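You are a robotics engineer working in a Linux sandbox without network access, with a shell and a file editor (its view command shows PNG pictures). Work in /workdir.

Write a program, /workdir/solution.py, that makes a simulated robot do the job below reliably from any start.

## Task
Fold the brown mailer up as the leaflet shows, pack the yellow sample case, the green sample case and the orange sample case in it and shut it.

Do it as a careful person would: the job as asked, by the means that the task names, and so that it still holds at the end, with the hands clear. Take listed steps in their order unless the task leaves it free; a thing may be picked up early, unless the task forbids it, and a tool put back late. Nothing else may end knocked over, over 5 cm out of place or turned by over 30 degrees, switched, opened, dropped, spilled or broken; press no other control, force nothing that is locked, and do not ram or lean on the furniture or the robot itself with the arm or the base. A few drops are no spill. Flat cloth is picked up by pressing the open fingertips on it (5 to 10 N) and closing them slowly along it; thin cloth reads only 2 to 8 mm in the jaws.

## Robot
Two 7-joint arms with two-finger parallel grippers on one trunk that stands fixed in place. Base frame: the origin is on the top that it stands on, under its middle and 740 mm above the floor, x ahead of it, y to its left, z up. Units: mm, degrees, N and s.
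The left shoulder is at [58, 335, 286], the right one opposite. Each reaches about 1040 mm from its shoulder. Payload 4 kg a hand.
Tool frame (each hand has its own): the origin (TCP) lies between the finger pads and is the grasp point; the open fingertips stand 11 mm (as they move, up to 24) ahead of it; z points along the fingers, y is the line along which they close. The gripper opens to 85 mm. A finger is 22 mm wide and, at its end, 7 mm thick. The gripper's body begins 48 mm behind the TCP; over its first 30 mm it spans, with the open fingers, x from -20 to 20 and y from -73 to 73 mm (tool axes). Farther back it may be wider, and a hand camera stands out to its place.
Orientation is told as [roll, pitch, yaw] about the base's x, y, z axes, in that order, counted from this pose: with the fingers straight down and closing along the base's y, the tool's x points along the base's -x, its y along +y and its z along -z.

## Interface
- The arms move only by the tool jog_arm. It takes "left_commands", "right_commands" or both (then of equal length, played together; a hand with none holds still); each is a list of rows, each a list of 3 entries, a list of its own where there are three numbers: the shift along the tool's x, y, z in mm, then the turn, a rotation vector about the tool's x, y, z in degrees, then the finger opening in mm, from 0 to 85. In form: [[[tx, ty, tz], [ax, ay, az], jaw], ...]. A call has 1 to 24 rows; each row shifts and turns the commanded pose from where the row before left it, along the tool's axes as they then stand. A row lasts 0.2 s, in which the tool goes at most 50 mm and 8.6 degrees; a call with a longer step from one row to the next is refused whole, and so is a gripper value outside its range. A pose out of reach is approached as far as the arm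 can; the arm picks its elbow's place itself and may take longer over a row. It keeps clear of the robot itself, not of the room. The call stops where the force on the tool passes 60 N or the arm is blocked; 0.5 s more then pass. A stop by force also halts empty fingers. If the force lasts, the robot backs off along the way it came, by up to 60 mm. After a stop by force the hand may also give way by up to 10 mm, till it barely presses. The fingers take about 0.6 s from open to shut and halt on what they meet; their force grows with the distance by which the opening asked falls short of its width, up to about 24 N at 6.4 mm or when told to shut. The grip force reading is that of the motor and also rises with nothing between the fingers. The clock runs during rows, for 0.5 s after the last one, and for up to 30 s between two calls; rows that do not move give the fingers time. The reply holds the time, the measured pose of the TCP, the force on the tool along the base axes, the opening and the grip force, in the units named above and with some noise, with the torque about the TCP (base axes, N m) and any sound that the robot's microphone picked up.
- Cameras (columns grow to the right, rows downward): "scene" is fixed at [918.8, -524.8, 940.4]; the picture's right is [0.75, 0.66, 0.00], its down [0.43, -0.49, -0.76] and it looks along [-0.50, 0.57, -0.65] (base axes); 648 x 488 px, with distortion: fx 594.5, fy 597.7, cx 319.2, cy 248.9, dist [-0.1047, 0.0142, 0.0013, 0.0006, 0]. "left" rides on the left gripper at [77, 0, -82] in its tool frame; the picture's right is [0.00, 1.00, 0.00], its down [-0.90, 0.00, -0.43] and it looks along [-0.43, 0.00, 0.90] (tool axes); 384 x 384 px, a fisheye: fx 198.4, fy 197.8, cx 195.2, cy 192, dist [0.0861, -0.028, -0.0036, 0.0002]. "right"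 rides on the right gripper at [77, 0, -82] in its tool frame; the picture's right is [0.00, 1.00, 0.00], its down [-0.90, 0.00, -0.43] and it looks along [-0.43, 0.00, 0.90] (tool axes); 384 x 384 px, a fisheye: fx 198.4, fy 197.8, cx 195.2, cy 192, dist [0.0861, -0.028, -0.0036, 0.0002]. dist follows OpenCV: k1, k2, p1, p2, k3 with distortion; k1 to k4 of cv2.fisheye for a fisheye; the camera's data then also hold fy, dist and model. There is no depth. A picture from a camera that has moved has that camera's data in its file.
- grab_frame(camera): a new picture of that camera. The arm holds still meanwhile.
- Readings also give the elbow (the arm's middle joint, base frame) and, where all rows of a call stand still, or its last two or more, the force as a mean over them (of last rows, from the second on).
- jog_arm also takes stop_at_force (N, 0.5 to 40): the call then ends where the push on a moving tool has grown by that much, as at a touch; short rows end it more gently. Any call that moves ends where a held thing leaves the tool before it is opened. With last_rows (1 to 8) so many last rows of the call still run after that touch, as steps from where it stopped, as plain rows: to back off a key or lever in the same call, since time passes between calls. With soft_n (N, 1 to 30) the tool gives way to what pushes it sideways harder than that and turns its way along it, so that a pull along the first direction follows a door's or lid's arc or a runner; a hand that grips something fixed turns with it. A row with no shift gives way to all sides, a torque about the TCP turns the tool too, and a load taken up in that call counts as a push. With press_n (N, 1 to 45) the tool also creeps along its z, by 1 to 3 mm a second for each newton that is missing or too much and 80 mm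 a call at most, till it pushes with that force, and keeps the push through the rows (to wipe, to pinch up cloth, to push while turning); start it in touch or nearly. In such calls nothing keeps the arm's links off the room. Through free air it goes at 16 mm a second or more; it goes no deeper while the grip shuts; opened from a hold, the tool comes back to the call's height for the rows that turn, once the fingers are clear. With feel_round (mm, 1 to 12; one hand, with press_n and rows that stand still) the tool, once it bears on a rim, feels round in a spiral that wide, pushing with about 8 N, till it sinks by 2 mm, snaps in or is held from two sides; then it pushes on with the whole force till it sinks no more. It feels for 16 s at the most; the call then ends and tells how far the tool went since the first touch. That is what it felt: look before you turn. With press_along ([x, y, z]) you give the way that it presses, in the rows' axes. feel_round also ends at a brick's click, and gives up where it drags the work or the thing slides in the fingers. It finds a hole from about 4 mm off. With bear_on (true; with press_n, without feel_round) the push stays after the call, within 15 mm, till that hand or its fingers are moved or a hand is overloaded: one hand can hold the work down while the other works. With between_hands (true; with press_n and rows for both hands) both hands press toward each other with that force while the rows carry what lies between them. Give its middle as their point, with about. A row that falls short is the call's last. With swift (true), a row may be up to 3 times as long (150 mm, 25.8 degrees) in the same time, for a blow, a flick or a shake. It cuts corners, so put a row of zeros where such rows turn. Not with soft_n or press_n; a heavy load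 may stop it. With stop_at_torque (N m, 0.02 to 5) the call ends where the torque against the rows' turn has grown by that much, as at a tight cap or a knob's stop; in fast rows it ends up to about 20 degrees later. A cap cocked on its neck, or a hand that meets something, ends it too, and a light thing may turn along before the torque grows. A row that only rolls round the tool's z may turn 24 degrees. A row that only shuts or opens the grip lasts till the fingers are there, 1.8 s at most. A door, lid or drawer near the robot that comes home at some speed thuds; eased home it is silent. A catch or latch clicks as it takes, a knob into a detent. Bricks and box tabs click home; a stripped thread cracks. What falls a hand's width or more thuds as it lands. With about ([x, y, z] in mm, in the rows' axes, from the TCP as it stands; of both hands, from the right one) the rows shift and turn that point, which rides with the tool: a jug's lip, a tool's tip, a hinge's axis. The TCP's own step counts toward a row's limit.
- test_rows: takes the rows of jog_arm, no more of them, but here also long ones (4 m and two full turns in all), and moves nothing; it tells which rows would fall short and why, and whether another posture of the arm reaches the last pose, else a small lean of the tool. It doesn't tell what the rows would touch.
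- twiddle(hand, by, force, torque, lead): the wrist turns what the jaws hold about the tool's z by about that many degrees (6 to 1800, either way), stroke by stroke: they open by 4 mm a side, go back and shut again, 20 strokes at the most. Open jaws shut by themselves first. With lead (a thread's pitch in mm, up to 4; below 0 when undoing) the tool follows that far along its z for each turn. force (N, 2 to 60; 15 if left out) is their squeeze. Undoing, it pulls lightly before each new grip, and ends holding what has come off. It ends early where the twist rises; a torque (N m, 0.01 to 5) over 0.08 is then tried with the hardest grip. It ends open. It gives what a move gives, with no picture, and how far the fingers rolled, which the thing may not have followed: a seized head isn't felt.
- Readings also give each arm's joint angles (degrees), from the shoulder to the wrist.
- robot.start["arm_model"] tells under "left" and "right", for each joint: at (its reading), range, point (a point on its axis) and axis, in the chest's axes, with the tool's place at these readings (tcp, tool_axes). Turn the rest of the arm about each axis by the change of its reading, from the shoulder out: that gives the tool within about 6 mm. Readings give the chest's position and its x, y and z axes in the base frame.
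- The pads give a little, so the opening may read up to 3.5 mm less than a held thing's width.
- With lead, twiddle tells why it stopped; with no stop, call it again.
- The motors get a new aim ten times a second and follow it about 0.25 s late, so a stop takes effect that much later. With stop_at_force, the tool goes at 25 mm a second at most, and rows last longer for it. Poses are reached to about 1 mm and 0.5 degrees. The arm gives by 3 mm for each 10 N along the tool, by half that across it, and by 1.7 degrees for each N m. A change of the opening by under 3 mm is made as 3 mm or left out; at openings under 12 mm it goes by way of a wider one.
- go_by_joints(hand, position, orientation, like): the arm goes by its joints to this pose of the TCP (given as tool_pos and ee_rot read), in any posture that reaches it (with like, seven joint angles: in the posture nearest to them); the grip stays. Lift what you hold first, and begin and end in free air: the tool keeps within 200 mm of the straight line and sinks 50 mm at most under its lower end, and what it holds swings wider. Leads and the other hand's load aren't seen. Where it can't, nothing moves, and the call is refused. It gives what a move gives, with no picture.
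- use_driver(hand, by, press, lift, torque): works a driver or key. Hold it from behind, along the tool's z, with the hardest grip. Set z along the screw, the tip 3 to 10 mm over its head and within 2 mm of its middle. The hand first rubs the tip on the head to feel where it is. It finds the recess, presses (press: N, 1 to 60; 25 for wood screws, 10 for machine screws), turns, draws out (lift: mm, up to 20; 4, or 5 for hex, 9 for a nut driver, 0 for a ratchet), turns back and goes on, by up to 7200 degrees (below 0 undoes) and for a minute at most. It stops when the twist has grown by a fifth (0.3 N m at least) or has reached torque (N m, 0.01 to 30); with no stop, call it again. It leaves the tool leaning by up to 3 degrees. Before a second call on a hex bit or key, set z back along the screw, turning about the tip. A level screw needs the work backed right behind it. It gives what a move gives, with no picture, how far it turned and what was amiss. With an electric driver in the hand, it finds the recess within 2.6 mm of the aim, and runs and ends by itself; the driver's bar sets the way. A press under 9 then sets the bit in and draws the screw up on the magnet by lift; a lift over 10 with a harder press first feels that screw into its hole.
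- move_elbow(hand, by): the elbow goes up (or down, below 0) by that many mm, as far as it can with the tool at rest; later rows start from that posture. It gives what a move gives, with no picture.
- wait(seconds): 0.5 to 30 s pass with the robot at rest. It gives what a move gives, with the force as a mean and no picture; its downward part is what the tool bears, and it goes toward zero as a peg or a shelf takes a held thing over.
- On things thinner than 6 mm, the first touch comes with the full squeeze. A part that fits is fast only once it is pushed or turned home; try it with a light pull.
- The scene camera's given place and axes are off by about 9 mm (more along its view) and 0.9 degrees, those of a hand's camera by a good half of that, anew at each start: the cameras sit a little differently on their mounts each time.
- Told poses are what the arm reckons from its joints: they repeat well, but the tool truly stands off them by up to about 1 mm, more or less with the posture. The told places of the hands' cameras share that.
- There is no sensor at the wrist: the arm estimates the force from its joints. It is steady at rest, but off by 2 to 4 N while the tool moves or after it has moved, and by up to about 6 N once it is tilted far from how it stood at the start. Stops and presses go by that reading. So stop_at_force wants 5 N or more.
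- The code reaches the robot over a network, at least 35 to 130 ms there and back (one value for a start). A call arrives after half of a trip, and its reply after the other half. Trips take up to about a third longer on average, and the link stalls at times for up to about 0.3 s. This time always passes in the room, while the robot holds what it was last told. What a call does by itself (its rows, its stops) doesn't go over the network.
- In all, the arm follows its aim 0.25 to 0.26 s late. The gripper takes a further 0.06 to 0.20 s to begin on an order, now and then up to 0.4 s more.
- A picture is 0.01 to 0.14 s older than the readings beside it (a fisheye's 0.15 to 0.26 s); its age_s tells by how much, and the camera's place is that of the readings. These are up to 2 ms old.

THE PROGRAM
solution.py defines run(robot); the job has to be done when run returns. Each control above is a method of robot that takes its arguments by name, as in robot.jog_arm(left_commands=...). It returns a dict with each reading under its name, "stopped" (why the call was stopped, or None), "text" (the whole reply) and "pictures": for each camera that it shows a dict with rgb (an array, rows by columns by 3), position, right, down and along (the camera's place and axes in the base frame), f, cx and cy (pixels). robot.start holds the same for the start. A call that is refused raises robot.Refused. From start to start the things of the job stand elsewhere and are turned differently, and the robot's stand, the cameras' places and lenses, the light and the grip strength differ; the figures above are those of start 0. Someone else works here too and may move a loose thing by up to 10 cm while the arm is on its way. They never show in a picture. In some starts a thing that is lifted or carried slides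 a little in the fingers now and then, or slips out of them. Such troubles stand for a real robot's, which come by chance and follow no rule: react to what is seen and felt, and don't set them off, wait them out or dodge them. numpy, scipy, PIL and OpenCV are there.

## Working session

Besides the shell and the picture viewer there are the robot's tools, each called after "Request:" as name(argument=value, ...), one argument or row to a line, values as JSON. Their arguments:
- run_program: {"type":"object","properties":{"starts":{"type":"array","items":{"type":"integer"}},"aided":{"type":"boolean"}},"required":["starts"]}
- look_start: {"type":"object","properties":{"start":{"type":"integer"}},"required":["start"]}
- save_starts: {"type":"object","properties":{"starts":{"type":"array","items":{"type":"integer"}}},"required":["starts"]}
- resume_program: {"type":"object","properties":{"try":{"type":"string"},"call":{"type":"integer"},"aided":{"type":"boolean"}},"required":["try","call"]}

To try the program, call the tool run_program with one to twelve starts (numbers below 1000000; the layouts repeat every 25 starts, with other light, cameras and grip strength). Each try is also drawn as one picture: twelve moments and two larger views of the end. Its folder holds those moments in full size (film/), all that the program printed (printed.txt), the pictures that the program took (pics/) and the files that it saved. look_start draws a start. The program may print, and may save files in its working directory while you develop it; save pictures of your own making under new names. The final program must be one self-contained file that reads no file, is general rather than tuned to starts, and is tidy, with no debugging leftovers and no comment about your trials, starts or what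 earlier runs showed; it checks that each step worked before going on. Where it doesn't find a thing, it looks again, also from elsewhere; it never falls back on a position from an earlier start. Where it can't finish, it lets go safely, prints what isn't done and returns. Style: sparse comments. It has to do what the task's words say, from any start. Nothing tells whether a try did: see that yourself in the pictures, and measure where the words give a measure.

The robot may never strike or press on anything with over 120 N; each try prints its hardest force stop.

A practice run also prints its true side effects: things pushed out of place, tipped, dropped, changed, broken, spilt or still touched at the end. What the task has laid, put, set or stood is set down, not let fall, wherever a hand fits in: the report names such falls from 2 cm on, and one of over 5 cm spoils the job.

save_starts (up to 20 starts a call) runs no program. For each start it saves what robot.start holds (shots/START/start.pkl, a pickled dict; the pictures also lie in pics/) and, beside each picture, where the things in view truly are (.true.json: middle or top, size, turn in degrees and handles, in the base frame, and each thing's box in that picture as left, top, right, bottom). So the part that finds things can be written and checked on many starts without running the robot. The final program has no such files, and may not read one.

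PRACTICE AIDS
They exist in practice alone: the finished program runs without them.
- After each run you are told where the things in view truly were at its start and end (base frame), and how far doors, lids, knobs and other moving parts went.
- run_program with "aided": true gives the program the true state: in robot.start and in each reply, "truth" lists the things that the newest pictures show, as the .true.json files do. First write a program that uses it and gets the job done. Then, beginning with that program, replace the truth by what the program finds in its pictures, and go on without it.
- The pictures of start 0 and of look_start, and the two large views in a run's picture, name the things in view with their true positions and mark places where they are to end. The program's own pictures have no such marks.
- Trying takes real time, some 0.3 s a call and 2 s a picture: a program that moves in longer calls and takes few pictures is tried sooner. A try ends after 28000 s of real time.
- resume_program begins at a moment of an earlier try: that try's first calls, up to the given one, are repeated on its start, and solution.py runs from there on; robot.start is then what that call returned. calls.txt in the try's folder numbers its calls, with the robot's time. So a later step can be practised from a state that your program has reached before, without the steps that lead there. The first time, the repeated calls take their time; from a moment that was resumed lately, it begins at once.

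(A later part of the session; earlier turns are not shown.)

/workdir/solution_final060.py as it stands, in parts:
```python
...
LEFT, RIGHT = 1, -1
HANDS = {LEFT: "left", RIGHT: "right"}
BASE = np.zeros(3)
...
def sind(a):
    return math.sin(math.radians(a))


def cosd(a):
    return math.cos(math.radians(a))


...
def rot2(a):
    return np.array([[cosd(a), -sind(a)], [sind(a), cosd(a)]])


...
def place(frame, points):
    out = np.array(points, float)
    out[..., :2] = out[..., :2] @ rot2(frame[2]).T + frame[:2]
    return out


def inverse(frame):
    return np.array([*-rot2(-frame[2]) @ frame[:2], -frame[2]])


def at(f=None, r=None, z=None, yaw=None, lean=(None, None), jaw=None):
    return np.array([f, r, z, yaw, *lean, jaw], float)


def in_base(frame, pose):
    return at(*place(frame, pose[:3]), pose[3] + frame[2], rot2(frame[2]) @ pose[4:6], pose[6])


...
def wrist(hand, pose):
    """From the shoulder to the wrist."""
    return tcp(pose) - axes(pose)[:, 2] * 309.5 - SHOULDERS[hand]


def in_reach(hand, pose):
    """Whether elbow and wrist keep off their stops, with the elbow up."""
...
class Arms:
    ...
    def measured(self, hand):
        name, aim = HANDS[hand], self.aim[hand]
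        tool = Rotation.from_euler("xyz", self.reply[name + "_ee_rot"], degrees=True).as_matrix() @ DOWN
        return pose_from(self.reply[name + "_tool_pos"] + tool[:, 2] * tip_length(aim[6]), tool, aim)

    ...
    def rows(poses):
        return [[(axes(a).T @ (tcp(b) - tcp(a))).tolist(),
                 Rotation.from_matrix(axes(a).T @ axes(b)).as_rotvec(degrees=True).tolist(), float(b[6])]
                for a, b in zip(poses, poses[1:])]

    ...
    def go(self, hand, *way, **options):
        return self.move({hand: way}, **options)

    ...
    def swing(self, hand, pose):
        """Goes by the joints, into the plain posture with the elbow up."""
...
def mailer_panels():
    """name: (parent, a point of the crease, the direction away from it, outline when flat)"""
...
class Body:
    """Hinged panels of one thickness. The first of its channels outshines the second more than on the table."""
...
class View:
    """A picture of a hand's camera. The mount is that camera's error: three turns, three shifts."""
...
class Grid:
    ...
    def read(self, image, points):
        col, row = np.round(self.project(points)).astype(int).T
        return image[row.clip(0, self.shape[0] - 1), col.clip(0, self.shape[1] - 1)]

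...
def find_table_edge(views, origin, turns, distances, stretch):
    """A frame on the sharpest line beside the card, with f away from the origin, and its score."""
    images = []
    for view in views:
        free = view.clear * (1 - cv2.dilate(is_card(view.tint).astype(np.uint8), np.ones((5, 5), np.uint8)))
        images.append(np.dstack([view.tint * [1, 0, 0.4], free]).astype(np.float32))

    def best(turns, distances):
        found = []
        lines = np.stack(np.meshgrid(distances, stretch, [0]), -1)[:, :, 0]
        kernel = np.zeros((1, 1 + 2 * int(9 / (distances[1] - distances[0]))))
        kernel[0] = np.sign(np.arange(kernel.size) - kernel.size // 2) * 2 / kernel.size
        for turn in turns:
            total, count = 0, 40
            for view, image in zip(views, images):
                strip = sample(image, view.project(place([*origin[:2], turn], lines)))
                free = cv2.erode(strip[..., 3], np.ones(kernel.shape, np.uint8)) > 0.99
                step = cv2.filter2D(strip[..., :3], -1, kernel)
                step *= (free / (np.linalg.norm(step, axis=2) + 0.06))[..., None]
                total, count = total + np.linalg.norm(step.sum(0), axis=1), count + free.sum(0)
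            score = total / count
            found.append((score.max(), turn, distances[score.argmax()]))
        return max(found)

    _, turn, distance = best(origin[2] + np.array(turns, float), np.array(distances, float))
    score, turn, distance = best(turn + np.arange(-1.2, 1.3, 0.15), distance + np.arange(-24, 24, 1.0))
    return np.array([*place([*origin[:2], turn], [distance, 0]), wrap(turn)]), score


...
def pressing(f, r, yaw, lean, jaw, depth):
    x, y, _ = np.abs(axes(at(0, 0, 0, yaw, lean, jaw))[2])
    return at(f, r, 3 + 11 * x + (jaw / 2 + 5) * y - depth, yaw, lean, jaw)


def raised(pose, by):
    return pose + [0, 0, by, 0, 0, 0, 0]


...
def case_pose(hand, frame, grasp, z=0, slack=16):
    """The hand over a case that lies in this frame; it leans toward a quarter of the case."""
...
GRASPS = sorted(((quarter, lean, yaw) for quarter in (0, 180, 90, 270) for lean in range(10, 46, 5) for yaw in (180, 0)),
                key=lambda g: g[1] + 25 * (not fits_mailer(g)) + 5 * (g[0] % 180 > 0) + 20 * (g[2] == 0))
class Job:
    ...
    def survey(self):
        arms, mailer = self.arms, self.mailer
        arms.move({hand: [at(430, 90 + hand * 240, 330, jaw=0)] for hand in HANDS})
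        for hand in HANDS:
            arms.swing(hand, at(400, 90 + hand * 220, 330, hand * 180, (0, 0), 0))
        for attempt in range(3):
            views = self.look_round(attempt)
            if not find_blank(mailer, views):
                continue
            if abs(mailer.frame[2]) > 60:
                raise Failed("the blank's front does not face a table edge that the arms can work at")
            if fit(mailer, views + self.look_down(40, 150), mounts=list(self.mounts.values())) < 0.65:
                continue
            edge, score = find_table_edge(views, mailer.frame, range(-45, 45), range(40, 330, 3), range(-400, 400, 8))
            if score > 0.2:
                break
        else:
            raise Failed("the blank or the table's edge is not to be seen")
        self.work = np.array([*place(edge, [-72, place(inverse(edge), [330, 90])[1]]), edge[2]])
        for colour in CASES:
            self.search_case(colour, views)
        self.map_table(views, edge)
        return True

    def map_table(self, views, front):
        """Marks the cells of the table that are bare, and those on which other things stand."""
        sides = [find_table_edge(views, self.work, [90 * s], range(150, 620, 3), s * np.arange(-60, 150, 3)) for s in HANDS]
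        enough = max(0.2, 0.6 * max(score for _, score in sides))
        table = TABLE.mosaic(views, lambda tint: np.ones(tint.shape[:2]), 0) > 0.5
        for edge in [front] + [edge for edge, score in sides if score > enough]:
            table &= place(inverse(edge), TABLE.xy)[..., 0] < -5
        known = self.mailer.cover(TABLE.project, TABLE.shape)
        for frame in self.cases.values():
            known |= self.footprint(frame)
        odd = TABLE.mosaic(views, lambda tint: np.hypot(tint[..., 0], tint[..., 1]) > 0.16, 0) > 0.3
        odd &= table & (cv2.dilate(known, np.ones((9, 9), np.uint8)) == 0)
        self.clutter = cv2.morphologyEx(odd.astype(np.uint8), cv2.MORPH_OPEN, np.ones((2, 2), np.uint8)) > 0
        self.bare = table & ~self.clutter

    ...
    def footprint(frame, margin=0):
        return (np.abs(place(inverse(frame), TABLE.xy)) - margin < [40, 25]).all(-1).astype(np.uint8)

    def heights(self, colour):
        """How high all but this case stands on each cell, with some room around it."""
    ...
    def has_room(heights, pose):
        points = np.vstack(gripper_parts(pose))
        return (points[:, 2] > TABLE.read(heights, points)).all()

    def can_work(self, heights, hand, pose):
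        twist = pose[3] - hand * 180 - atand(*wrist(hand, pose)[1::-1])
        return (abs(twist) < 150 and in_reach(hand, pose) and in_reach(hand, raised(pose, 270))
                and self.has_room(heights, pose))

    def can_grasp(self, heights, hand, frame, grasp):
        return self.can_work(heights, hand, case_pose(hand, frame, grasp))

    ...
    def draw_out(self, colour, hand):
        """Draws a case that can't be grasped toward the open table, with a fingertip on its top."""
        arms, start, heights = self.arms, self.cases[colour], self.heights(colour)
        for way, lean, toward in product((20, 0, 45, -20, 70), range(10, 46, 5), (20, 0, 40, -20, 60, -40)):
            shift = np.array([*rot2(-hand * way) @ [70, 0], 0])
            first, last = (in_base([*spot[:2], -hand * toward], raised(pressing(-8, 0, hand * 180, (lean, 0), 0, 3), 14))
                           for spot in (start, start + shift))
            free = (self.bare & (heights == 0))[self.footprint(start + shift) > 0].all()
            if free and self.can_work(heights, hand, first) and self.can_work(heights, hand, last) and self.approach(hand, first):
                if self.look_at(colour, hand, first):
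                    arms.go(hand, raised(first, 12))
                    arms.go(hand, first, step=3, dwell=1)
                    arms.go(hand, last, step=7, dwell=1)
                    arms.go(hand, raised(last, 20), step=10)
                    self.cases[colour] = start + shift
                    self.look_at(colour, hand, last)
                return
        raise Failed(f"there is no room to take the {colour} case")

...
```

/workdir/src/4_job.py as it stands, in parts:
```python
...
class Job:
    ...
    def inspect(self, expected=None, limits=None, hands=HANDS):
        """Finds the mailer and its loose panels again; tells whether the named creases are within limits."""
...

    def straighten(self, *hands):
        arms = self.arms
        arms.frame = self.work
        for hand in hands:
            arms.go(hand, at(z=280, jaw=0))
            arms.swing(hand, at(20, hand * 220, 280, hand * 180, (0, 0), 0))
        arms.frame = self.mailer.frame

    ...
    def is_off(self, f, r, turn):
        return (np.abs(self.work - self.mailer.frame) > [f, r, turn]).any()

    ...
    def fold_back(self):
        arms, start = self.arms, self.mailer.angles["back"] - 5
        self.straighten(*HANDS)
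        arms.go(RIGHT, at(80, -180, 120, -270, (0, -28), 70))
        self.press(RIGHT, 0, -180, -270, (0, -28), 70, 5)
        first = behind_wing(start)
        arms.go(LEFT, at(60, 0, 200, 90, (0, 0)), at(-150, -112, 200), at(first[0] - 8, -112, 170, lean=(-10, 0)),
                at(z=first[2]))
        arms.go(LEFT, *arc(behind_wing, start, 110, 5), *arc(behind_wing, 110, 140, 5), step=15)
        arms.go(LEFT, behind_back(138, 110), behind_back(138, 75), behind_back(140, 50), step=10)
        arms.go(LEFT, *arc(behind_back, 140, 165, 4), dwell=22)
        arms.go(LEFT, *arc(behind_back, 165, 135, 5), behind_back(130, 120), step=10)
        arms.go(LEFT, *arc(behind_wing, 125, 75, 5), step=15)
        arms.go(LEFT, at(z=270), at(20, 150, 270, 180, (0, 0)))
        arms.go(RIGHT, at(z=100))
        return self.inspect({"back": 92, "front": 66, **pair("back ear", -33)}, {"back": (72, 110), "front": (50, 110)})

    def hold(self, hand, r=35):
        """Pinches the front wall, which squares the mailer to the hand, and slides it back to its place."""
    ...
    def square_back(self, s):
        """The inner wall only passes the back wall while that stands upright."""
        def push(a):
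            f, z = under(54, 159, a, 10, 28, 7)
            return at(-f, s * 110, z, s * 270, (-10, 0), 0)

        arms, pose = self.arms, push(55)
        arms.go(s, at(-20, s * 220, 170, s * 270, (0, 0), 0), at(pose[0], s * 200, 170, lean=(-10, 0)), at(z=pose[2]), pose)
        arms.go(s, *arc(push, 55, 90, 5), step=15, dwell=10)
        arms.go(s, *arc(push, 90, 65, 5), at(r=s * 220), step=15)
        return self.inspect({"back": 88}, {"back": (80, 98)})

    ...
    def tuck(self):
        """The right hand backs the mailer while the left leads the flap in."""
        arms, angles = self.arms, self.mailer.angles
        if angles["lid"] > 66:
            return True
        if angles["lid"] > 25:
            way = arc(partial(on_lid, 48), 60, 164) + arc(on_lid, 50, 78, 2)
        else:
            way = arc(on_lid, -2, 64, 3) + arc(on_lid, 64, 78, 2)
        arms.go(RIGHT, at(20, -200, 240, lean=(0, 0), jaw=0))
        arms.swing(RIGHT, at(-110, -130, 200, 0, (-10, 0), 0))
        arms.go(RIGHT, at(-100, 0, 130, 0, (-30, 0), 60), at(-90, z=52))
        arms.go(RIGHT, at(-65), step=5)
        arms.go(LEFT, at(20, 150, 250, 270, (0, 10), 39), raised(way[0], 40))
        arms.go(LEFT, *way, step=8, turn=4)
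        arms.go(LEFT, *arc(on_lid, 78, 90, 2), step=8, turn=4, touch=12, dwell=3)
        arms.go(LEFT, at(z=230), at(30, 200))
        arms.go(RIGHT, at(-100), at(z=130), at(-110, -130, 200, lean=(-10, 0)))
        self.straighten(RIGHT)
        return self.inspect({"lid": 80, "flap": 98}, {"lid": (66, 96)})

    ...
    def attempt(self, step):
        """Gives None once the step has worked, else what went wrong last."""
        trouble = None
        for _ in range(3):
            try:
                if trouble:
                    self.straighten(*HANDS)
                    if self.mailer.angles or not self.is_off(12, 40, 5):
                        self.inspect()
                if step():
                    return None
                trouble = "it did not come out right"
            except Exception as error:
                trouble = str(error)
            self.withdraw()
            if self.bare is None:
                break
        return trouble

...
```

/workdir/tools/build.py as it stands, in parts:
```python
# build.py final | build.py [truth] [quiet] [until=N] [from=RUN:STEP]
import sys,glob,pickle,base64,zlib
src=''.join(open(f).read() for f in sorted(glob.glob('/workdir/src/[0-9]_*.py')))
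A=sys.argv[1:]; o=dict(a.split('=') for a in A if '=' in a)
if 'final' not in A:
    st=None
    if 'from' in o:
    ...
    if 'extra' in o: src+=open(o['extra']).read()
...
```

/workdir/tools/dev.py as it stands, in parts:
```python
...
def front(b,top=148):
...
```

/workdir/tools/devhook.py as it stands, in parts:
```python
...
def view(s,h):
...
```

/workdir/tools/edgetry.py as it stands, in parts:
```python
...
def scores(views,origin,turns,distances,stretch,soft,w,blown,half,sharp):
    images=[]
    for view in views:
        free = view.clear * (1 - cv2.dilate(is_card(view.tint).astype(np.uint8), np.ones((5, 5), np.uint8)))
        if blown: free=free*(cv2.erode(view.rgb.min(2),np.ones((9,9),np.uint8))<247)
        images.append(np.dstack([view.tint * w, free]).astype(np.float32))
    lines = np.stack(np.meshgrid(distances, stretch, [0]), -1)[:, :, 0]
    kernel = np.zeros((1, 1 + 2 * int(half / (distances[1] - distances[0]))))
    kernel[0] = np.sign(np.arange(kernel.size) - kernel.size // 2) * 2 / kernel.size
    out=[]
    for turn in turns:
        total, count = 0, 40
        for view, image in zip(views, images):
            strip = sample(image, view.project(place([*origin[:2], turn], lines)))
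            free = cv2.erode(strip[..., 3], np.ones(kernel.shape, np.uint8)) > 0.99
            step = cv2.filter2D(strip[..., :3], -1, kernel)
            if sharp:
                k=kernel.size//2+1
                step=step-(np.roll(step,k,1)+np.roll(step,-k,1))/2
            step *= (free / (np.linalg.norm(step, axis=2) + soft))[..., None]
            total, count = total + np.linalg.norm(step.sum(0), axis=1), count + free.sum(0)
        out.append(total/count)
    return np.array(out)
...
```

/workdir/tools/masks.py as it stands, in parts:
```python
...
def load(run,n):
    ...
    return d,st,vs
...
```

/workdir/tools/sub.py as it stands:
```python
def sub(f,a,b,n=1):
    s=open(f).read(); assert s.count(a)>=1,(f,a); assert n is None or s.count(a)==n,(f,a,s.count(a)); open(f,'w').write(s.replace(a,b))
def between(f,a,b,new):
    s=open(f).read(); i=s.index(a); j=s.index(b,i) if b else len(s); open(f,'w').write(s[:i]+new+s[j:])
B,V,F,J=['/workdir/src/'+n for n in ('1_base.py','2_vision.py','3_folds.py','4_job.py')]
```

```bash
cd /workdir; python3 - <<'E'
exec(open('/workdir/tools/sub.py').read())
sub(V,"""        images.append(np.dstack([view.tint * [1, 0, 0.4], free]).astype(np.float32))

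    def best(turns, distances):""","""        glare = cv2.erode(view.rgb.min(2), np.ones((9, 9), np.uint8)) > 247
        images.append(np.dstack([view.tint * [1, 0, 0.4], free * ~glare]).astype(np.float32))

    def best(turns, distances, sharp):""")
sub(V,"""                step = cv2.filter2D(strip[..., :3], -1, kernel)
""","""                step = cv2.filter2D(strip[..., :3], -1, kernel)
                if sharp:
                    step -= (np.roll(step, 4, 1) + np.roll(step, -4, 1)) / 2
""")
sub(V,"""    _, turn, distance = best(origin[2] + np.array(turns, float), np.array(distances, float))
    score, turn, distance = best(turn + np.arange(-1.2, 1.3, 0.15), distance + np.arange(-24, 24, 1.0))""",
"""    score, turn, distance = best(np.array(turns, float), np.array(distances, float), True)
    _, turn, distance = best(turn + np.arange(-2, 2.1, 0.2), distance + np.arange(-28, 28, 1.0), False)""")
sub(J,"find_table_edge(views, mailer.frame, range(-45, 45),","find_table_edge(views, mailer.frame, range(-30, 31),")
sub(J,"""        sides = [find_table_edge(views, self.work, [90 * s], range(150, 620, 3), s * np.arange(-60, 150, 3)) for s in HANDS]""",
"""        sides = [find_table_edge(views, self.work, [front[2] + 90 * s], range(150, 620, 3), s * np.arange(-60, 150, 3))
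                 for s in HANDS]""")
E
cat > tools/edgecheck.py <<'E'
import sys,glob,pickle,json
exec(''.join(open(f).read() for f in sorted(glob.glob('/workdir/src/[0-9]_*.py'))))
S=pickle.load(open('/workdir/view/surveys.pkl','rb')); L=json.load(open('/workdir/tools/edges.json'))
for n in sorted(S,key=lambda n:(n%25,n)):
    o=S[n]; V=[View(v['picture'],v['mount'],v['own'],v['other']) for v in o['views']]
    e,q=find_table_edge(V,o['box'],range(-30,31),range(40,330,3),range(-400,400,8))
    work = np.array([*place(e, [-72, place(inverse(e), [330, 90])[1]]), e[2]])
    sides = [find_table_edge(V, work, [e[2] + 90 * s], range(150, 620, 3), s * np.arange(-60, 150, 3)) for s in HANDS]
    enough = max(0.2, 0.6 * max(score for _, score in sides))
    print(n%25,n,'%.0f %.1f q%.2f'%(e[0]-(90-e[1])*math.tan(math.radians(e[2])),e[2],q),'| L',L[str(n%25)],' '.join(f'{s[1]:.0f} q{q:.2f}{"*" if q>enough else ""}' for s,q in sides))
E
python3 tools/edgecheck.py
```

```text
0 0 400 -0.2 q0.52 | L 404 524 q0.48* -431 q0.14
0 25 399 0.0 q0.46 | L 404 523 q0.48* -404 q0.12
0 75 399 -0.2 q0.44 | L 404 523 q0.48* -432 q0.12
0 100 401 -0.8 q0.29 | L 404 525 q0.38* -427 q0.12
1 26 399 0.2 q0.32 | L 534 523 q0.40* -290 q0.11
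1 101 395 -0.8 q0.38 | L 534 517 q0.44* -398 q0.12
2 52 400 0.2 q0.28 | L 518 526 q0.38* -428 q0.12
2 102 400 -0.2 q0.49 | L 518 524 q0.46* -401 q0.12
3 53 400 -0.4 q0.48 | L 616 424 q0.50* -182 q0.10
3 103 395 0.0 q0.48 | L 616 420 q0.47* -533 q0.12
4 54 401 0.0 q0.49 | L 524 524 q0.50* -429 q0.13
4 104 402 0.0 q0.33 | L 524 528 q0.44* -435 q0.11
5 5 401 0.2 q0.45 | L 646 423 q0.49* -151 q0.11
5 80 400 0.4 q0.35 | L 646 423 q0.44* -540 q0.12
5 105 400 -0.8 q0.47 | L 646 428 q0.48* -511 q0.12
6 56 403 -0.8 q0.42 | L 522 524 q0.23* -304 q0.12
6 106 402 -0.2 q0.33 | L 522 528 q0.45* -508 q0.16
7 7 399 -0.2 q0.52 | L 474 472 q0.52* -172 q0.14
7 57 402 0.2 q0.35 | L 474 474 q0.34* -147 q0.13
7 107 402 -0.2 q0.38 | L 474 481 q0.36* -345 q0.14
8 33 399 0.2 q0.40 | L 524 524 q0.42* -371 q0.14
8 83 398 0.2 q0.28 | L 524 524 q0.43* -430 q0.13
8 108 399 0.0 q0.46 | L 524 523 q0.49* -432 q0.14
9 59 399 -0.2 q0.35 | L 524 523 q0.48* -431 q0.15
9 109 400 0.8 q0.35 | L 524 526 q0.45* -401 q0.12
10 60 401 0.0 q0.51 | L 522 523 q0.50* -430 q0.12
10 110 402 0.4 q0.41 | L 522 523 q0.50* -446 q0.13
11 61 401 0.0 q0.27 | L 516 526 q0.36* -429 q0.12
11 111 394 -0.8 q0.45 | L 516 525 q0.42* -364 q0.15
12 62 399 0.0 q0.48 | L 622 472 q0.51* -361 q0.15
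12 87 399 0.2 q0.49 | L 622 473 q0.51* -484 q0.13
12 112 397 0.6 q0.27 | L 622 474 q0.39* -485 q0.14
13 63 396 -0.2 q0.46 | L 592 423 q0.50* -279 q0.14
13 113 396 0.4 q0.42 | L 592 422 q0.50* -528 q0.15
14 14 403 0.2 q0.37 | L 522 525 q0.40* -159 q0.14
14 39 399 -0.6 q0.46 | L 522 523 q0.49* -77 q0.14
14 89 400 -0.2 q0.47 | L 522 523 q0.48* -162 q0.13
15 15 401 0.2 q0.34 | L 576 420 q0.39* -211 q0.12
15 40 397 -0.2 q0.46 | L 576 423 q0.52* -493 q0.12
15 65 397 0.0 q0.49 | L 576 423 q0.51* -545 q0.12
16 66 402 -0.4 q0.33 | L 418 425 q0.38* -538 q0.13
16 91 400 0.0 q0.53 | L 418 423 q0.52* -537 q0.12
17 67 400 -0.2 q0.49 | L 518 523 q0.49* -433 q0.12
18 68 400 0.2 q0.45 | L 578 424 q0.48* -112 q0.16
19 69 400 0.2 q0.54 | L 572 425 q0.51* -532 q0.10
19 94 399 1.0 q0.27 | L 572 425 q0.32* -505 q0.11
20 70 399 0.2 q0.50 | L 524 522 q0.50* -439 q0.12
22 72 401 0.0 q0.33 | L 592 475 q0.40* -483 q0.12
22 97 400 0.4 q0.30 | L 592 474 q0.46* -215 q0.12
23 73 400 -0.2 q0.31 | L 524 523 q0.42* -431 q0.15
24 49 402 0.2 q0.42 | L 678 473 q0.49* -480 q0.13
24 99 396 -0.4 q0.35 | L 678 473 q0.52* -474 q0.11
```

```bash
cd /workdir; python3 - <<'E'
exec(open('/workdir/tools/sub.py').read())
sub(J,"""                if trouble:
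                    self.straighten(*HANDS)
                    if self.mailer.angles or not self.is_off(12, 40, 5):
                        self.inspect()
""","""                if self.bare is not None:
                    self.straighten(*(hand for hand in HANDS if hand != self.holder))
                if trouble and (self.mailer.angles or not self.is_off(12, 40, 5)):
                    self.inspect()
""")
sub(J,"""    def straighten(self, *hands):
        arms = self.arms
""","""    def straighten(self, *hands):
        \"\"\"Parks the hands in the plain posture; over many moves an elbow wanders toward its stops.\"\"\"
        arms = self.arms
""")
sub(J,"""        arms, start = self.arms, self.mailer.angles["back"] - 5
        self.straighten(*HANDS)
""","""        arms, start = self.arms, self.mailer.angles["back"] - 5
""")
sub(J,"""        arms, pose = self.arms, push(55)
""","""        arms, pose = self.arms, push(55)
        self.hold(-s)
""")
sub(J,"""        arms.go(RIGHT, at(20, -200, 240, lean=(0, 0), jaw=0))
""","")
E
grep -n "straighten" src/4_job.py; python3 tools/dry.py 2>&1 | tail -5; python3 tools/build.py quiet
```

```text
260:        self.straighten(hand)
263:    def straighten(self, *hands):
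344:            self.straighten(hand)
364:            self.straighten(hand)
628:        self.straighten(RIGHT)
661:                    self.straighten(*(hand for hand in HANDS if hand != self.holder))
(485, 1) fold the front wall 165 35 30 180 45 0 0 d 483-703 j6 up 112 best 111
(594, -1) fold the right wing 0 -190 150 -270 16 -35 0 d 262-380 j6 up 58 best 47
(603, 1) bend the flap -54 131 230 90 0 75 44 d 256-348 j6 up 81 best 57
(604, 1) bend the flap -54 61 211 90 0 75 0 d 257-257 j6 up 74 best 28
(605, 1) bend the flap -13 61 165 171 24 88 0 d 257-392 j6 up 91 best 53
```

Request:
run_program(
  starts=[102,112],
  aided=true,
)

```text
start 102: the program ran to its end; ended at 810 s after 380 calls; force stops 0; side effects: none; picture: runs/064_start102/film.png
truly, at the start (base frame, mm): brown mailer middle [249.0, 72.0, 2.0], turned 76.0 degrees; yellow sample case middle [156.0, -222.0, 9.0], turned -132.0 degrees; brown mailer inside top [245.0, 73.0, 3.0], turned 76.0 degrees; green sample case middle [56.0, -155.0, 9.0], turned -75.0 degrees; orange sample case middle [220.0, 407.0, 9.0], turned 52.0 degrees; brown mailer left front ear middle [301.0, -64.0, 2.0], turned to -0.0 degrees (shut 90.0, open 0.0); brown mailer front wall middle [332.0, 50.0, 2.0], turned to 0.0 degrees (shut 90.0, open 0.0); brown mailer left outer wall middle [217.0, -54.0, 2.0], turned to -0.0 degrees (shut 90.0, open 0.0); brown mailer right inner wall middle [299.0, 264.0, 2.0], turned to 0.0 degrees (shut 90.0, open 0.0); brown mailer right front ear middle [360.0, 166.0, 2.0], turned to -0.0 degrees (shut 90.0, open 0.0); brown mailer left wall top middle [208.0, -88.0, 2.0], turned to 0.0 degrees (shut 90.0, open 0.0); brown mailer right wall top middle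 [290.0, 231.0, 2.0], turned to 0.0 degrees (shut 90.0, open 0.0); brown mailer left inner wall middle [199.0, -121.0, 2.0], turned to 0.0 degrees (shut 90.0, open 0.0); brown mailer right outer wall middle [281.0, 198.0, 2.0], turned to -0.0 degrees (shut 90.0, open 0.0); red cord reel middle [260.0, -325.0, 15.0], turned 90.0 degrees; brown mailer left back ear middle [138.0, -22.0, 2.0], turned to 0.0 degrees (shut 90.0, open 0.0)
truly, at the end (base frame, mm): brown mailer left wall top middle [334.0, -7.0, 65.0], turned to 81.8 degrees (shut 90.0, open 0.0); brown mailer right wall top middle [338.0, 183.0, 65.0], turned to 85.5 degrees (shut 90.0, open 0.0); brown mailer left outer wall middle [334.0, -10.0, 33.0], turned to 89.6 degrees (shut 90.0, open 0.0); brown mailer left lid wing middle [333.0, 2.0, 39.0], turned to 91.8 degrees (shut 90.0, open 0.0); brown mailer right outer wall middle [338.0, 187.0, 33.0], turned to 89.6 degrees (shut 90.0, open 0.0); brown mailer right lid wing middle [336.0, 174.0, 39.0], turned to 92.5 degrees (shut 90.0, open 0.0); brown mailer left inner wall middle [334.0, -3.0, 35.0], turned to 97.4 degrees (shut 90.0, open 0.0); brown mailer right inner wall middle [337.0, 180.0, 34.0], turned to 93.9 degrees (shut 90.0, open 0.0); brown mailer lid middle [336.0, 88.0, 62.0], turned to 91.3 degrees (shut 90.0, open 0.0); brown mailer back wall middle [283.0, 89.0, 33.0], turned to 91.2 degrees (shut 90.0, open 0.0); red cord reel middle [260.0, -325.0, 15.0], turned 90.0 degrees; brown mailer tuck flap middle [387.0, 87.0, 32.0], turned to 88.2 degrees (shut 90.0, open 0.0); brown mailer front wall middle [390.0, 87.0, 33.0], turned to 89.2 degrees (shut 90.0, open 0.0); rod knob middle [150.0, -330.0, 11.0], turned -90.0 degrees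; blue cord reel middle [230.0, -425.0, 15.0], turned 90.0 degrees; yellow cord reel middle [110.0, -420.0, 15.0], turned 90.0 degrees
truly, parts that move: brown mailer left front ear turns from 90 (shut) to 0 (open) degrees: -0 at the start, -14 to 158 on the way, 89.5 at the end; brown mailer front wall turns from 90 (shut) to 0 (open) degrees: 0 at the start, 0 to 141.7 on the way, 89.2 at the end; brown mailer left outer wall turns from 90 (shut) to 0 (open) degrees: -0 at the start, -0 to 90.4 on the way, 89.6 at the end; brown mailer right inner wall turns from 90 (shut) to 0 (open) degrees: 0 at the start, 0 to 109.1 on the way, 93.9 at the end; brown mailer right front ear turns from 90 (shut) to 0 (open) degrees: -0 at the start, -14 to 157.7 on the way, 89.5 at the end; brown mailer left wall top turns from 90 (shut) to 0 (open) degrees: 0 at the start, -0.5 to 98.7 on the way, 81.8 at the end; brown mailer right wall top turns from 90 (shut) to 0 (open) degrees: 0 at the start, 0 to 98.4 on the way, 85.5 at the end; brown mailer left inner wall turns from 90 (shut) to 0 (open) degrees: 0 at the start, 0 to 108.3 on the way, 97.4 at the end
DONE

start 112: the program ran to its end; ended at 655 s after 317 calls; force stops 0; side effects: none; picture: runs/064_start112/film.png
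truly, at the start (base frame, mm): brown mailer middle [235.0, 12.0, 2.0], turned 65.0 degrees; yellow sample case middle [246.0, -252.0, 9.0], turned 54.0 degrees; brown mailer inside top [232.0, 14.0, 3.0], turned 65.0 degrees; green sample case middle [23.0, -168.0, 9.0], turned -62.0 degrees; orange sample case middle [179.0, 393.0, 9.0], turned 128.0 degrees; brown mailer right inner wall middle [320.0, 192.0, 2.0], turned to 0.0 degrees (shut 90.0, open 0.0); brown mailer right wall top middle [305.0, 161.0, 2.0], turned to 0.0 degrees (shut 90.0, open 0.0); brown mailer right front ear middle [362.0, 84.0, 2.0], turned to -0.0 degrees (shut 90.0, open 0.0); brown mailer right outer wall middle [290.0, 130.0, 2.0], turned to -0.0 degrees (shut 90.0, open 0.0); brown mailer front wall middle [312.0, -24.0, 2.0], turned to 0.0 degrees (shut 90.0, open 0.0); brown mailer right back ear middle [210.0, 155.0, 2.0], turned to 0.0 degrees (shut 90.0, open 0.0); brown mailer left front ear middle [261.0, -131.0, 2.0], turned to -0.0 degrees (shut 90.0, open 0.0); brown mailer left outer wall middle [180.0, -106.0, 2.0], turned to -0.0 degrees (shut 90.0, open 0.0); brown mailer right lid wing middle [128.0, 184.0, 2.0], turned to 0.0 degrees (shut 90.0, open 0.0); brown mailer back wall middle [158.0, 48.0, 2.0], turned to -0.0 degrees (shut 90.0, open 0.0); brown mailer left wall top middle [165.0, -137.0, 2.0], turned to 0.0 degrees (shut 90.0, open 0.0)
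truly, at the end (base frame, mm): brown mailer middle [329.0, 88.0, 2.0], turned 90.0 degrees; yellow sample case middle [321.0, 144.0, 12.0], turned 5.0 degrees; brown mailer inside top [325.0, 88.0, 3.0], turned 90.0 degrees; green sample case middle [322.0, 29.0, 12.0], turned 176.0 degrees; orange sample case middle [107.0, 374.0, 9.0], turned 124.0 degrees; brown mailer right lid wing middle [274.0, 198.0, 117.0], turned to 0.1 degrees (shut 90.0, open 0.0); brown mailer tuck flap middle [273.0, 88.0, 197.0], turned to -0.0 degrees (shut 90.0, open 0.0); brown mailer left lid wing middle [274.0, -22.0, 117.0], turned to 0.2 degrees (shut 90.0, open 0.0); brown mailer right wall top middle [329.0, 183.0, 65.0], turned to 85.5 degrees (shut 90.0, open 0.0); brown mailer lid middle [274.0, 88.0, 117.0], turned to 0.3 degrees (shut 90.0, open 0.0); brown mailer left wall top middle [329.0, -7.0, 65.0], turned to 82.4 degrees (shut 90.0, open 0.0); brown mailer right outer wall middle [329.0, 186.0, 33.0], turned to 89.6 degrees (shut 90.0, open 0.0); brown mailer right inner wall middle [329.0, 179.0, 34.0], turned to 93.9 degrees (shut 90.0, open 0.0); brown mailer left outer wall middle [329.0, -11.0, 33.0], turned to 89.6 degrees (shut 90.0, open 0.0); brown mailer left inner wall middle [329.0, -4.0, 34.0], turned to 96.9 degrees (shut 90.0, open 0.0); brown mailer back wall middle [274.0, 88.0, 33.0], turned to 89.4 degrees (shut 90.0, open 0.0)
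truly, parts that move: brown mailer right inner wall turns from 90 (shut) to 0 (open) degrees: 0 at the start, 0 to 108.9 on the way, 93.9 at the end; brown mailer right wall top turns from 90 (shut) to 0 (open) degrees: 0 at the start, 0 to 98.9 on the way, 85.5 at the end; brown mailer right front ear turns from 90 (shut) to 0 (open) degrees: -0 at the start, -16.2 to 158.7 on the way, 89.5 at the end; brown mailer right outer wall turns from 90 (shut) to 0 (open) degrees: -0 at the start, -0 to 90.4 on the way, 89.6 at the end; brown mailer front wall turns from 90 (shut) to 0 (open) degrees: 0 at the start, 0 to 142.3 on the way, 90.2 at the end; brown mailer right back ear turns from 90 (shut) to 0 (open) degrees: 0 at the start, -60.1 to 163.9 on the way, 89.5 at the end; brown mailer left front ear turns from 90 (shut) to 0 (open) degrees: -0 at the start, -16.2 to 157.3 on the way, 89.5 at the end; brown mailer left outer wall turns from 90 (shut) to 0 (open) degrees: -0 at the start, -0 to 90.4 on the way, 89.6 at the end
  ! pack the orange case call 290: Failed('there is no room to take the orange case')
  ! pack the orange case call 301: Failed('there is no room to take the orange case')
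  ! pack the orange case call 312: Failed('there is no room to take the orange case')
GAVE UP 13 pack the orange case there is no room to take the orange case
```

```bash
cd /workdir; tools/lg 064_start112 '== 13' 30; ls runs/064_start112/pics | grep png | tail -12 | tr '\n' ' '; python3 - <<'E'
import pickle,numpy as np
from PIL import Image
D=pickle.load(open('/workdir/runs/064_start112/dev.pkl','rb'))['views']
ix=[i for i,d in enumerate(D) if d['step'].startswith('pack the orange')]
print(ix,[ (D[i]['hand'],np.round(D[i]['own'])) for i in ix[:2]])
Image.fromarray(np.hstack([D[i]['picture']['rgb'] for i in ix[:4]])).save('/workdir/view/o112.png')
E
```

```text
== 13 pack the orange case from call 265
266 580s l(280 295 304) F(-1 -1 1) g0  | 329 88 0 t0
267 583s l(345 310 304) F(-1 -0 -1) g0  | 329 88 0 t0
268 583s r(346 -130 304) F(2 0 -0) g0  | 329 88 0 t0
269 584s r(346 -130 304) F(2 0 -0) g0  | 329 88 0 t0
270 586s r(380 -150 304) F(-1 0 1) g0  | 329 88 0 t0
271 586s l(345 310 304) F(-1 -0 -1) g0  | 329 88 0 t0
272 588s l(180 392 289) F(-1 -1 -0) g0  | 329 88 0 t0
test 'every row is in reach'
274 591s l(180 392 119) F(-1 1 1) g85  | 329 88 0 t0
  orange v40 err 0.7 -2.1 -0.0 true 179 393 128 9 0
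276 593s l(180 391 42) F(1 1 1) g85  | 329 88 0 t0
277 594s l(180 391 18) F(-2 -0 2) g85  | 329 88 0 t0
278 596s l(182 392 24) F(-0 -1 0) g66  | 329 88 0 t0
279 597s l(182 392 24) F(-1 -0 0) g66  | 329 88 0 t0
280 600s l(182 392 295) F(-0 -1 -2) g66  | 329 88 0 t0 F=90
281 601s l(185 394 302) F(-1 0 -0) g0  | 329 88 0 t0 F=90
282 603s l(345 310 304) F(1 -1 -0) g0  | 329 88 0 t0
283 604s l(320 255 284) F(-1 0 -0) g0 r(320 -85 284) F(-0 -1 0) g0  | 329 88 0 t0
286 608s l(190 285 284) F(0 -2 -0) g0 r(190 -115 284) F(2 -0 -1) g0  | 329 88 0 t0
  orange v41 err 1.0 -0.3 -0.4 true 107 374 124 9 0
289 612s r(380 -149 305) F(1 -1 -1) g0  | 329 88 0 t0
290 613s l(190 285 304) F(-0 1 -1) g0  | 329 88 0 t0
<run_path>.Failed: there is no room to take the orange case
291 615s l(190 285 305) F(-1 1 -1) g14  | 329 88 0 t0
292 617s r(380 -150 304) F(1 -0 -1) g14  | 329 88 0 t0
293 618s l(190 285 305) F(-1 1 -2) g0  | 329 88 0 t0
294 623s l(345 310 304) F(-2 -1 0) g0  | 329 88 0 t0
295 624s r(380 -150 304) F(1 0 -1) g0  | 329 88 0 t0
296 629s r(347 -130 304) F(1 -1 -1) g0  | 329 88 0 t0
292_right.png 298_right.png 305_right.png 318_left.png 328_left.png 329_right.png 331_left.png 332_right.png 344_left.png 345_right.png 356_left.png 357_right.png [40, 41, 42, 43, 44, 45, 46, 47, 48] [(1, array([177., 390., 109., 217.,  20.,  15.,  85.])), (1, array([320., 255., 260., 180.,   0.,   0.,   0.]))]
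```

View /workdir/view/o112.png

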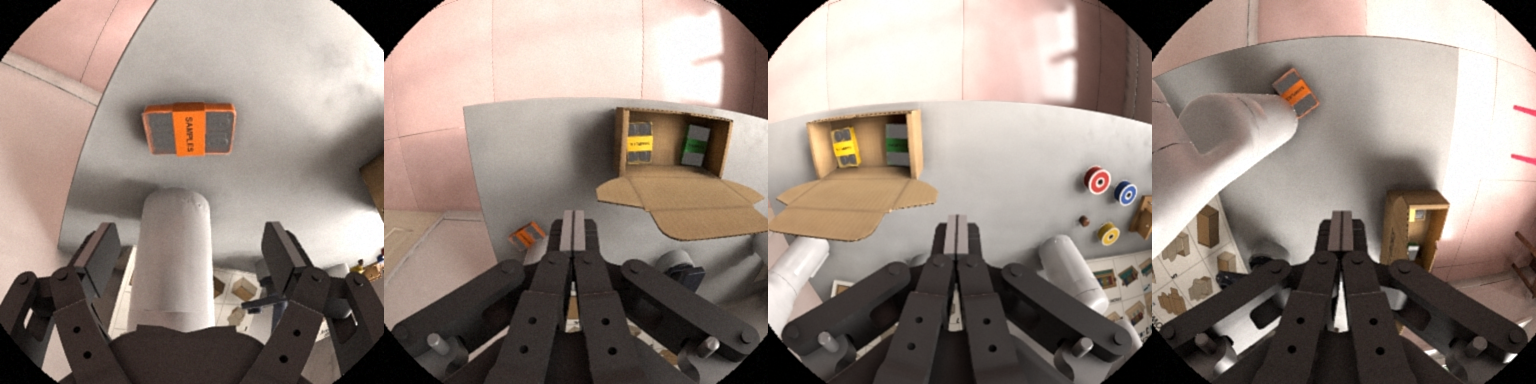

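```bash
cd /workdir; cat > tools/room.py <<'E'
import sys,glob,pickle
exec(''.join(open(f).read() for f in sorted(glob.glob('/workdir/src/[0-9]_*.py'))))
st=pickle.loads(pickle.load(open('/workdir/runs/064_start112/dev.pkl','rb'))['states'][13])
job=Job.__new__(Job); job.mailer=Body(mailer_panels(),3,[1,2])
for k in ('mounts','cases','holder','work','bare','clutter'): setattr(job,k,st[k])
_,_,job.mailer.frame,job.mailer.angles=st['rest']
if __name__=='__main__':
    job.cases['orange']=np.array([108,373.7,124.])
    H=job.heights('orange'); hand=1
    for g in GRASPS:
        p=case_pose(hand,job.cases['orange'],g)
        if g[0]==GRASPS[0][0] or g[0]==180:
            if g[2]==180: print(g,np.round(p),in_reach(hand,p),in_reach(hand,raised(p,270)),job.has_room(H,p),round(np.linalg.norm(wrist(hand,p))))
    print([g for g in GRASPS if job.can_grasp(H,hand,job.cases['orange'],g)])
    from PIL import Image
    Image.fromarray(np.dstack([H.clip(0,60)*4,job.bare*120,job.footprint(job.cases['orange'])*255]).astype(np.uint8).transpose(1,0,2)[::-1,::-1]).resize((260*3,160*3),0).save('/workdir/view/room.png')
E
python3 tools/room.py
```

```text
(0, 10, 180) [108. 374.   6. 304.  -6.   8.  62.] False True False 98
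(180, 10, 180) [108. 374.   6. 124.   6.  -8.  62.] False True False 93
(0, 15, 180) [109. 372.   7. 304.  -8.  12.  62.] False True False 114
(180, 15, 180) [107. 375.   7. 124.   8. -12.  62.] False True False 108
(0, 20, 180) [110. 371.   8. 304. -11.  17.  62.] False True False 133
(180, 20, 180) [106. 376.   8. 124.  11. -17.  62.] False True False 126
(0, 25, 180) [111. 370.   9. 304. -14.  21.  62.] False True False 153
(180, 25, 180) [105. 377.   9. 124.  14. -21.  62.] False True False 146
(0, 30, 180) [111. 369.  10. 304. -17.  25.  62.] False True False 174
(180, 30, 180) [105. 379.  10. 124.  17. -25.  62.] False True False 166
(0, 35, 180) [112. 367.  10. 304. -20.  29.  62.] False True False 195
(180, 35, 180) [104. 380.  10. 124.  20. -29.  62.] False True False 188
(0, 40, 180) [113. 366.  11. 304. -22.  33.  62.] False True False 217
(180, 40, 180) [103. 381.  11. 124.  22. -33.  62.] False True False 209
(0, 45, 180) [114. 365.  12. 304. -25.  37.  62.] False True False 238
(180, 45, 180) [102. 382.  12. 124.  25. -37.  62.] False True False 230
[(270, 45, 180)]
```

View /workdir/view/room.png

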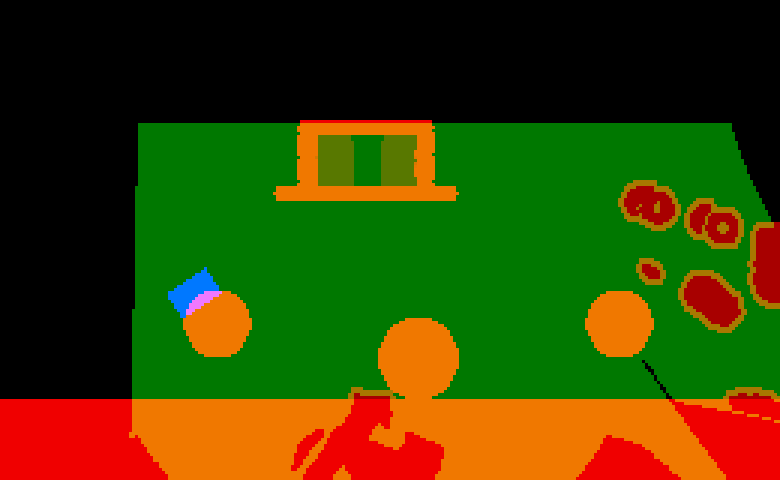

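```bash
cd /workdir; cat > tools/x_near.py <<'E'
def PATCH(job):
    arms=job.arms; arms.frame=BASE
    for h in HANDS: arms.aim[h]=arms.measured(h); arms.aim[h][6]=0
    frame=np.array([108,373.7,124.]); hand=1
    out=np.array([cosd(38),sind(38)])
    def trial(name,pose):
        for d in (0,40,80,120):
            high=raised(pose,270)+np.r_[out*d,0,0,0,0,0]
            try: arms.swing(hand,high); print(name,'swing ok at',d); break
            except job.robot.Refused as e: print(name,d,'refused',str(e)[:150])
        else: return
        poses=[arms.aim[hand],raised(pose,100)+np.r_[out*d,0,0,0,0,0],raised(pose,100),raised(pose,50),raised(pose,24),pose]
        print(name,np.round(pose),job.robot.test_rows(left_commands=arms.rows(poses))['text'][:700])
    trial('grasp',case_pose(hand,frame,(270,45,180)))
    for lean,off in ((45,-8),(45,4),(40,6)):
        trial(f'draw {lean} {off}',in_base([*frame[:2],40],raised(pressing(off,0,180,(lean,0),0,3),14)))
    raise SystemExit
E
python3 tools/build.py from=64/112:13 extra=tools/x_near.py
```

```text
resume 064_start112 call 265
```

Request:
resume_program(
  try="064_start112",
  call=290,
  aided=true,
)

```text
start 112: the program ran to its end; ended at 621 s after 10 calls; force stops 0; side effects: none; picture: runs/065_start112/film.png
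truly, at the start (base frame, mm): brown mailer middle [235.0, 12.0, 2.0], turned 65.0 degrees; yellow sample case middle [246.0, -252.0, 9.0], turned 54.0 degrees; brown mailer inside top [232.0, 14.0, 3.0], turned 65.0 degrees; green sample case middle [23.0, -168.0, 9.0], turned -62.0 degrees; orange sample case middle [179.0, 393.0, 9.0], turned 128.0 degrees; brown mailer right inner wall middle [320.0, 192.0, 2.0], turned to 0.0 degrees (shut 90.0, open 0.0); brown mailer right wall top middle [305.0, 161.0, 2.0], turned to 0.0 degrees (shut 90.0, open 0.0); brown mailer right front ear middle [362.0, 84.0, 2.0], turned to -0.0 degrees (shut 90.0, open 0.0); brown mailer right outer wall middle [290.0, 130.0, 2.0], turned to -0.0 degrees (shut 90.0, open 0.0); brown mailer front wall middle [312.0, -24.0, 2.0], turned to 0.0 degrees (shut 90.0, open 0.0); brown mailer right back ear middle [210.0, 155.0, 2.0], turned to 0.0 degrees (shut 90.0, open 0.0); brown mailer left front ear middle [261.0, -131.0, 2.0], turned to -0.0 degrees (shut 90.0, open 0.0); brown mailer left outer wall middle [180.0, -106.0, 2.0], turned to -0.0 degrees (shut 90.0, open 0.0); brown mailer right lid wing middle [128.0, 184.0, 2.0], turned to 0.0 degrees (shut 90.0, open 0.0); brown mailer back wall middle [158.0, 48.0, 2.0], turned to -0.0 degrees (shut 90.0, open 0.0); brown mailer left wall top middle [165.0, -137.0, 2.0], turned to 0.0 degrees (shut 90.0, open 0.0)
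truly, at the end (base frame, mm): brown mailer middle [329.0, 88.0, 2.0], turned 90.0 degrees; yellow sample case middle [321.0, 144.0, 12.0], turned 5.0 degrees; brown mailer inside top [325.0, 88.0, 3.0], turned 90.0 degrees; green sample case middle [322.0, 29.0, 12.0], turned 176.0 degrees; orange sample case middle [107.0, 374.0, 9.0], turned 124.0 degrees; brown mailer left lid wing middle [274.0, -22.0, 117.0], turned to 0.2 degrees (shut 90.0, open 0.0); brown mailer tuck flap middle [273.0, 88.0, 197.0], turned to -0.0 degrees (shut 90.0, open 0.0); brown mailer left wall top middle [329.0, -7.0, 65.0], turned to 82.4 degrees (shut 90.0, open 0.0); brown mailer right lid wing middle [274.0, 198.0, 117.0], turned to 0.1 degrees (shut 90.0, open 0.0); brown mailer left front ear middle [359.0, -7.0, 32.0], turned to 89.5 degrees (shut 90.0, open 0.0); brown mailer left outer wall middle [329.0, -11.0, 33.0], turned to 89.6 degrees (shut 90.0, open 0.0); brown mailer left inner wall middle [329.0, -4.0, 34.0], turned to 96.9 degrees (shut 90.0, open 0.0); brown mailer left back ear middle [298.0, -7.0, 32.0], turned to 89.5 degrees (shut 90.0, open 0.0); brown mailer lid middle [274.0, 88.0, 117.0], turned to 0.3 degrees (shut 90.0, open 0.0); brown mailer front wall middle [383.0, 88.0, 33.0], turned to 90.2 degrees (shut 90.0, open 0.0); brown mailer back wall middle [274.0, 88.0, 33.0], turned to 89.4 degrees (shut 90.0, open 0.0)
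truly, parts that move: brown mailer right inner wall turns from 90 (shut) to 0 (open) degrees: 0 at the start, 0 to 108.9 on the way, 93.9 at the end; brown mailer right wall top turns from 90 (shut) to 0 (open) degrees: 0 at the start, 0 to 98.9 on the way, 85.5 at the end; brown mailer right front ear turns from 90 (shut) to 0 (open) degrees: -0 at the start, -16.2 to 158.7 on the way, 89.5 at the end; brown mailer right outer wall turns from 90 (shut) to 0 (open) degrees: -0 at the start, -0 to 90.4 on the way, 89.6 at the end; brown mailer front wall turns from 90 (shut) to 0 (open) degrees: 0 at the start, 0 to 142.3 on the way, 90.2 at the end; brown mailer right back ear turns from 90 (shut) to 0 (open) degrees: 0 at the start, -60.1 to 163.9 on the way, 89.5 at the end; brown mailer left front ear turns from 90 (shut) to 0 (open) degrees: -0 at the start, -16.2 to 157.3 on the way, 89.5 at the end; brown mailer left outer wall turns from 90 (shut) to 0 (open) degrees: -0 at the start, -0 to 90.4 on the way, 89.6 at the end
grasp 0 refused it found no way there; nothing moved
grasp swing ok at 40
grasp [ 99. 368.  12. 214.  37.  25.  85.] left hand would fall short: row 2, 3, 4, 5 (row 2: the arm would meet the robot's body; short by 22.0 mm and 0.0 degrees; another posture of the arm reaches the last pose)
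draw 45 -8 0 refused it found no way there; nothing moved
draw 45 -8 swing ok at 40
draw 45 -8 [102. 369.  22. 220.  34.  29.   0.] left hand would fall short: row 2, 3, 4, 5 (row 2: the arm would meet the robot's body; short by 11.0 mm and 0.0 degrees; no clear posture reaches the last pose from here)
draw 45 4 swing ok at 0
draw 45 4 [111. 376.  22. 220.  34.  29.   0.] every row is in reach
draw 40 6 swing ok at 0
draw 40 6 [113. 378.  21. 220.  31.  26.   0.] every row is in reach
```

```bash
cd /workdir; python3 - <<'E'
exec(open('/workdir/tools/sub.py').read())
sub(J,"""        for way, lean, toward in product((20, 0, 45, -20, 70), range(10, 46, 5), (20, 0, 40, -20, 60, -40)):""",
"""        for off, way, lean, toward in product((-8, 6), (20, 0, 45, -20, 70), range(10, 46, 5), (20, 0, 40, -20, 60, -40, 80, -60)):""")
sub(J,"raised(pressing(-8, 0, hand * 180, (lean, 0), 0, 3), 14))","raised(pressing(off, 0, hand * 180, (lean, 0), 0, 3), 14))")
E
cat > tools/x_aim.py <<'E'
def PATCH(job):
    arms=job.arms
    for h in HANDS: arms.aim[h]=arms.measured(h); arms.aim[h][6]=0
E
cat > tools/roomscan.py <<'E'
exec(open('/workdir/tools/room.py').read().split("if __name__")[0])
import time
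job.cases={'orange':None}
for hand in (1,-1):
  for ang in range(-150,151,30):
    row=''
    for rad in (64,80,100,125):
        for turn in (0,45,90,135):
            fr=np.array([58+rad*cosd(ang),hand*(335+rad*sind(ang)),hand*(ang+90+turn)]); job.cases['orange']=fr
            if rad<40+max(abs(38*sind(turn))+abs(23*cosd(turn)),0)-6: row+=' '; continue
            H=job.heights('orange'); 
            if any(job.can_grasp(H,hand,fr,g) for g in GRASPS): row+='G'; continue
            c='.'
            for off, way, lean, toward in product((-8, 6), (20, 0, 45, -20, 70), range(10, 46, 5), (20, 0, 40, -20, 60, -40, 80, -60)):
                shift = np.array([*rot2(-hand * way) @ [70, 0], 0])
                first, last = (in_base([*spot[:2], -hand * toward], raised(pressing(off, 0, hand * 180, (lean, 0), 0, 3), 14)) for spot in (fr, fr + shift))
                if job.can_work(H, hand, first) and job.can_work(H, hand, last) and (job.bare & (H == 0))[job.footprint(fr + shift) > 0].all(): c='d' if off<0 else 'D'; break
            row+=c
        row+='|'
    print(hand,f'{ang:5}',row,flush=True)
E
time python3 tools/roomscan.py; python3 tools/build.py from=64/112:13 until=14 extra=tools/x_aim.py
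```

```text
1  -150 .   |....|DDDD|....|
1  -120 D   |DDDD|dddd|dddd|
1   -90 D   |dddd|dGdG|dGdG|
1   -60 G   |GdGd|GdGd|GdGd|
1   -30 .   |dddd|dGdG|dGdG|
1     0 G   |GdGd|GdGG|GGGG|
1    30 G   |GdGd|GGGG|GGGG|
1    60 G   |GdGd|GGGG|GGGG|
1    90 G   |GdGd|GGGG|GGGG|
1   120 .   |.D.D|.G.d|...d|
1   150 .   |....|....|....|
-1  -150 .   |....|DDDD|....|
-1  -120 D   |DDDD|dddd|dddd|
-1   -90 D   |dddd|dGdG|dGdG|
-1   -60 G   |GdGd|GdGG|GGGG|
-1   -30 G   |GdGd|GGGd|GGGG|
-1     0 D   |dddd|dddd|Gddd|
-1    30 .   |dddd|dddd|G.Gd|
-1    60 .   |....|...d|....|
-1    90 .   |....|....|....|
-1   120 .   |....|....|...d|
-1   150 .   |....|....|....|
resume 064_start112 call 265
real	1m34.263s
user	1m34.130s
sys	0m0.216s
```

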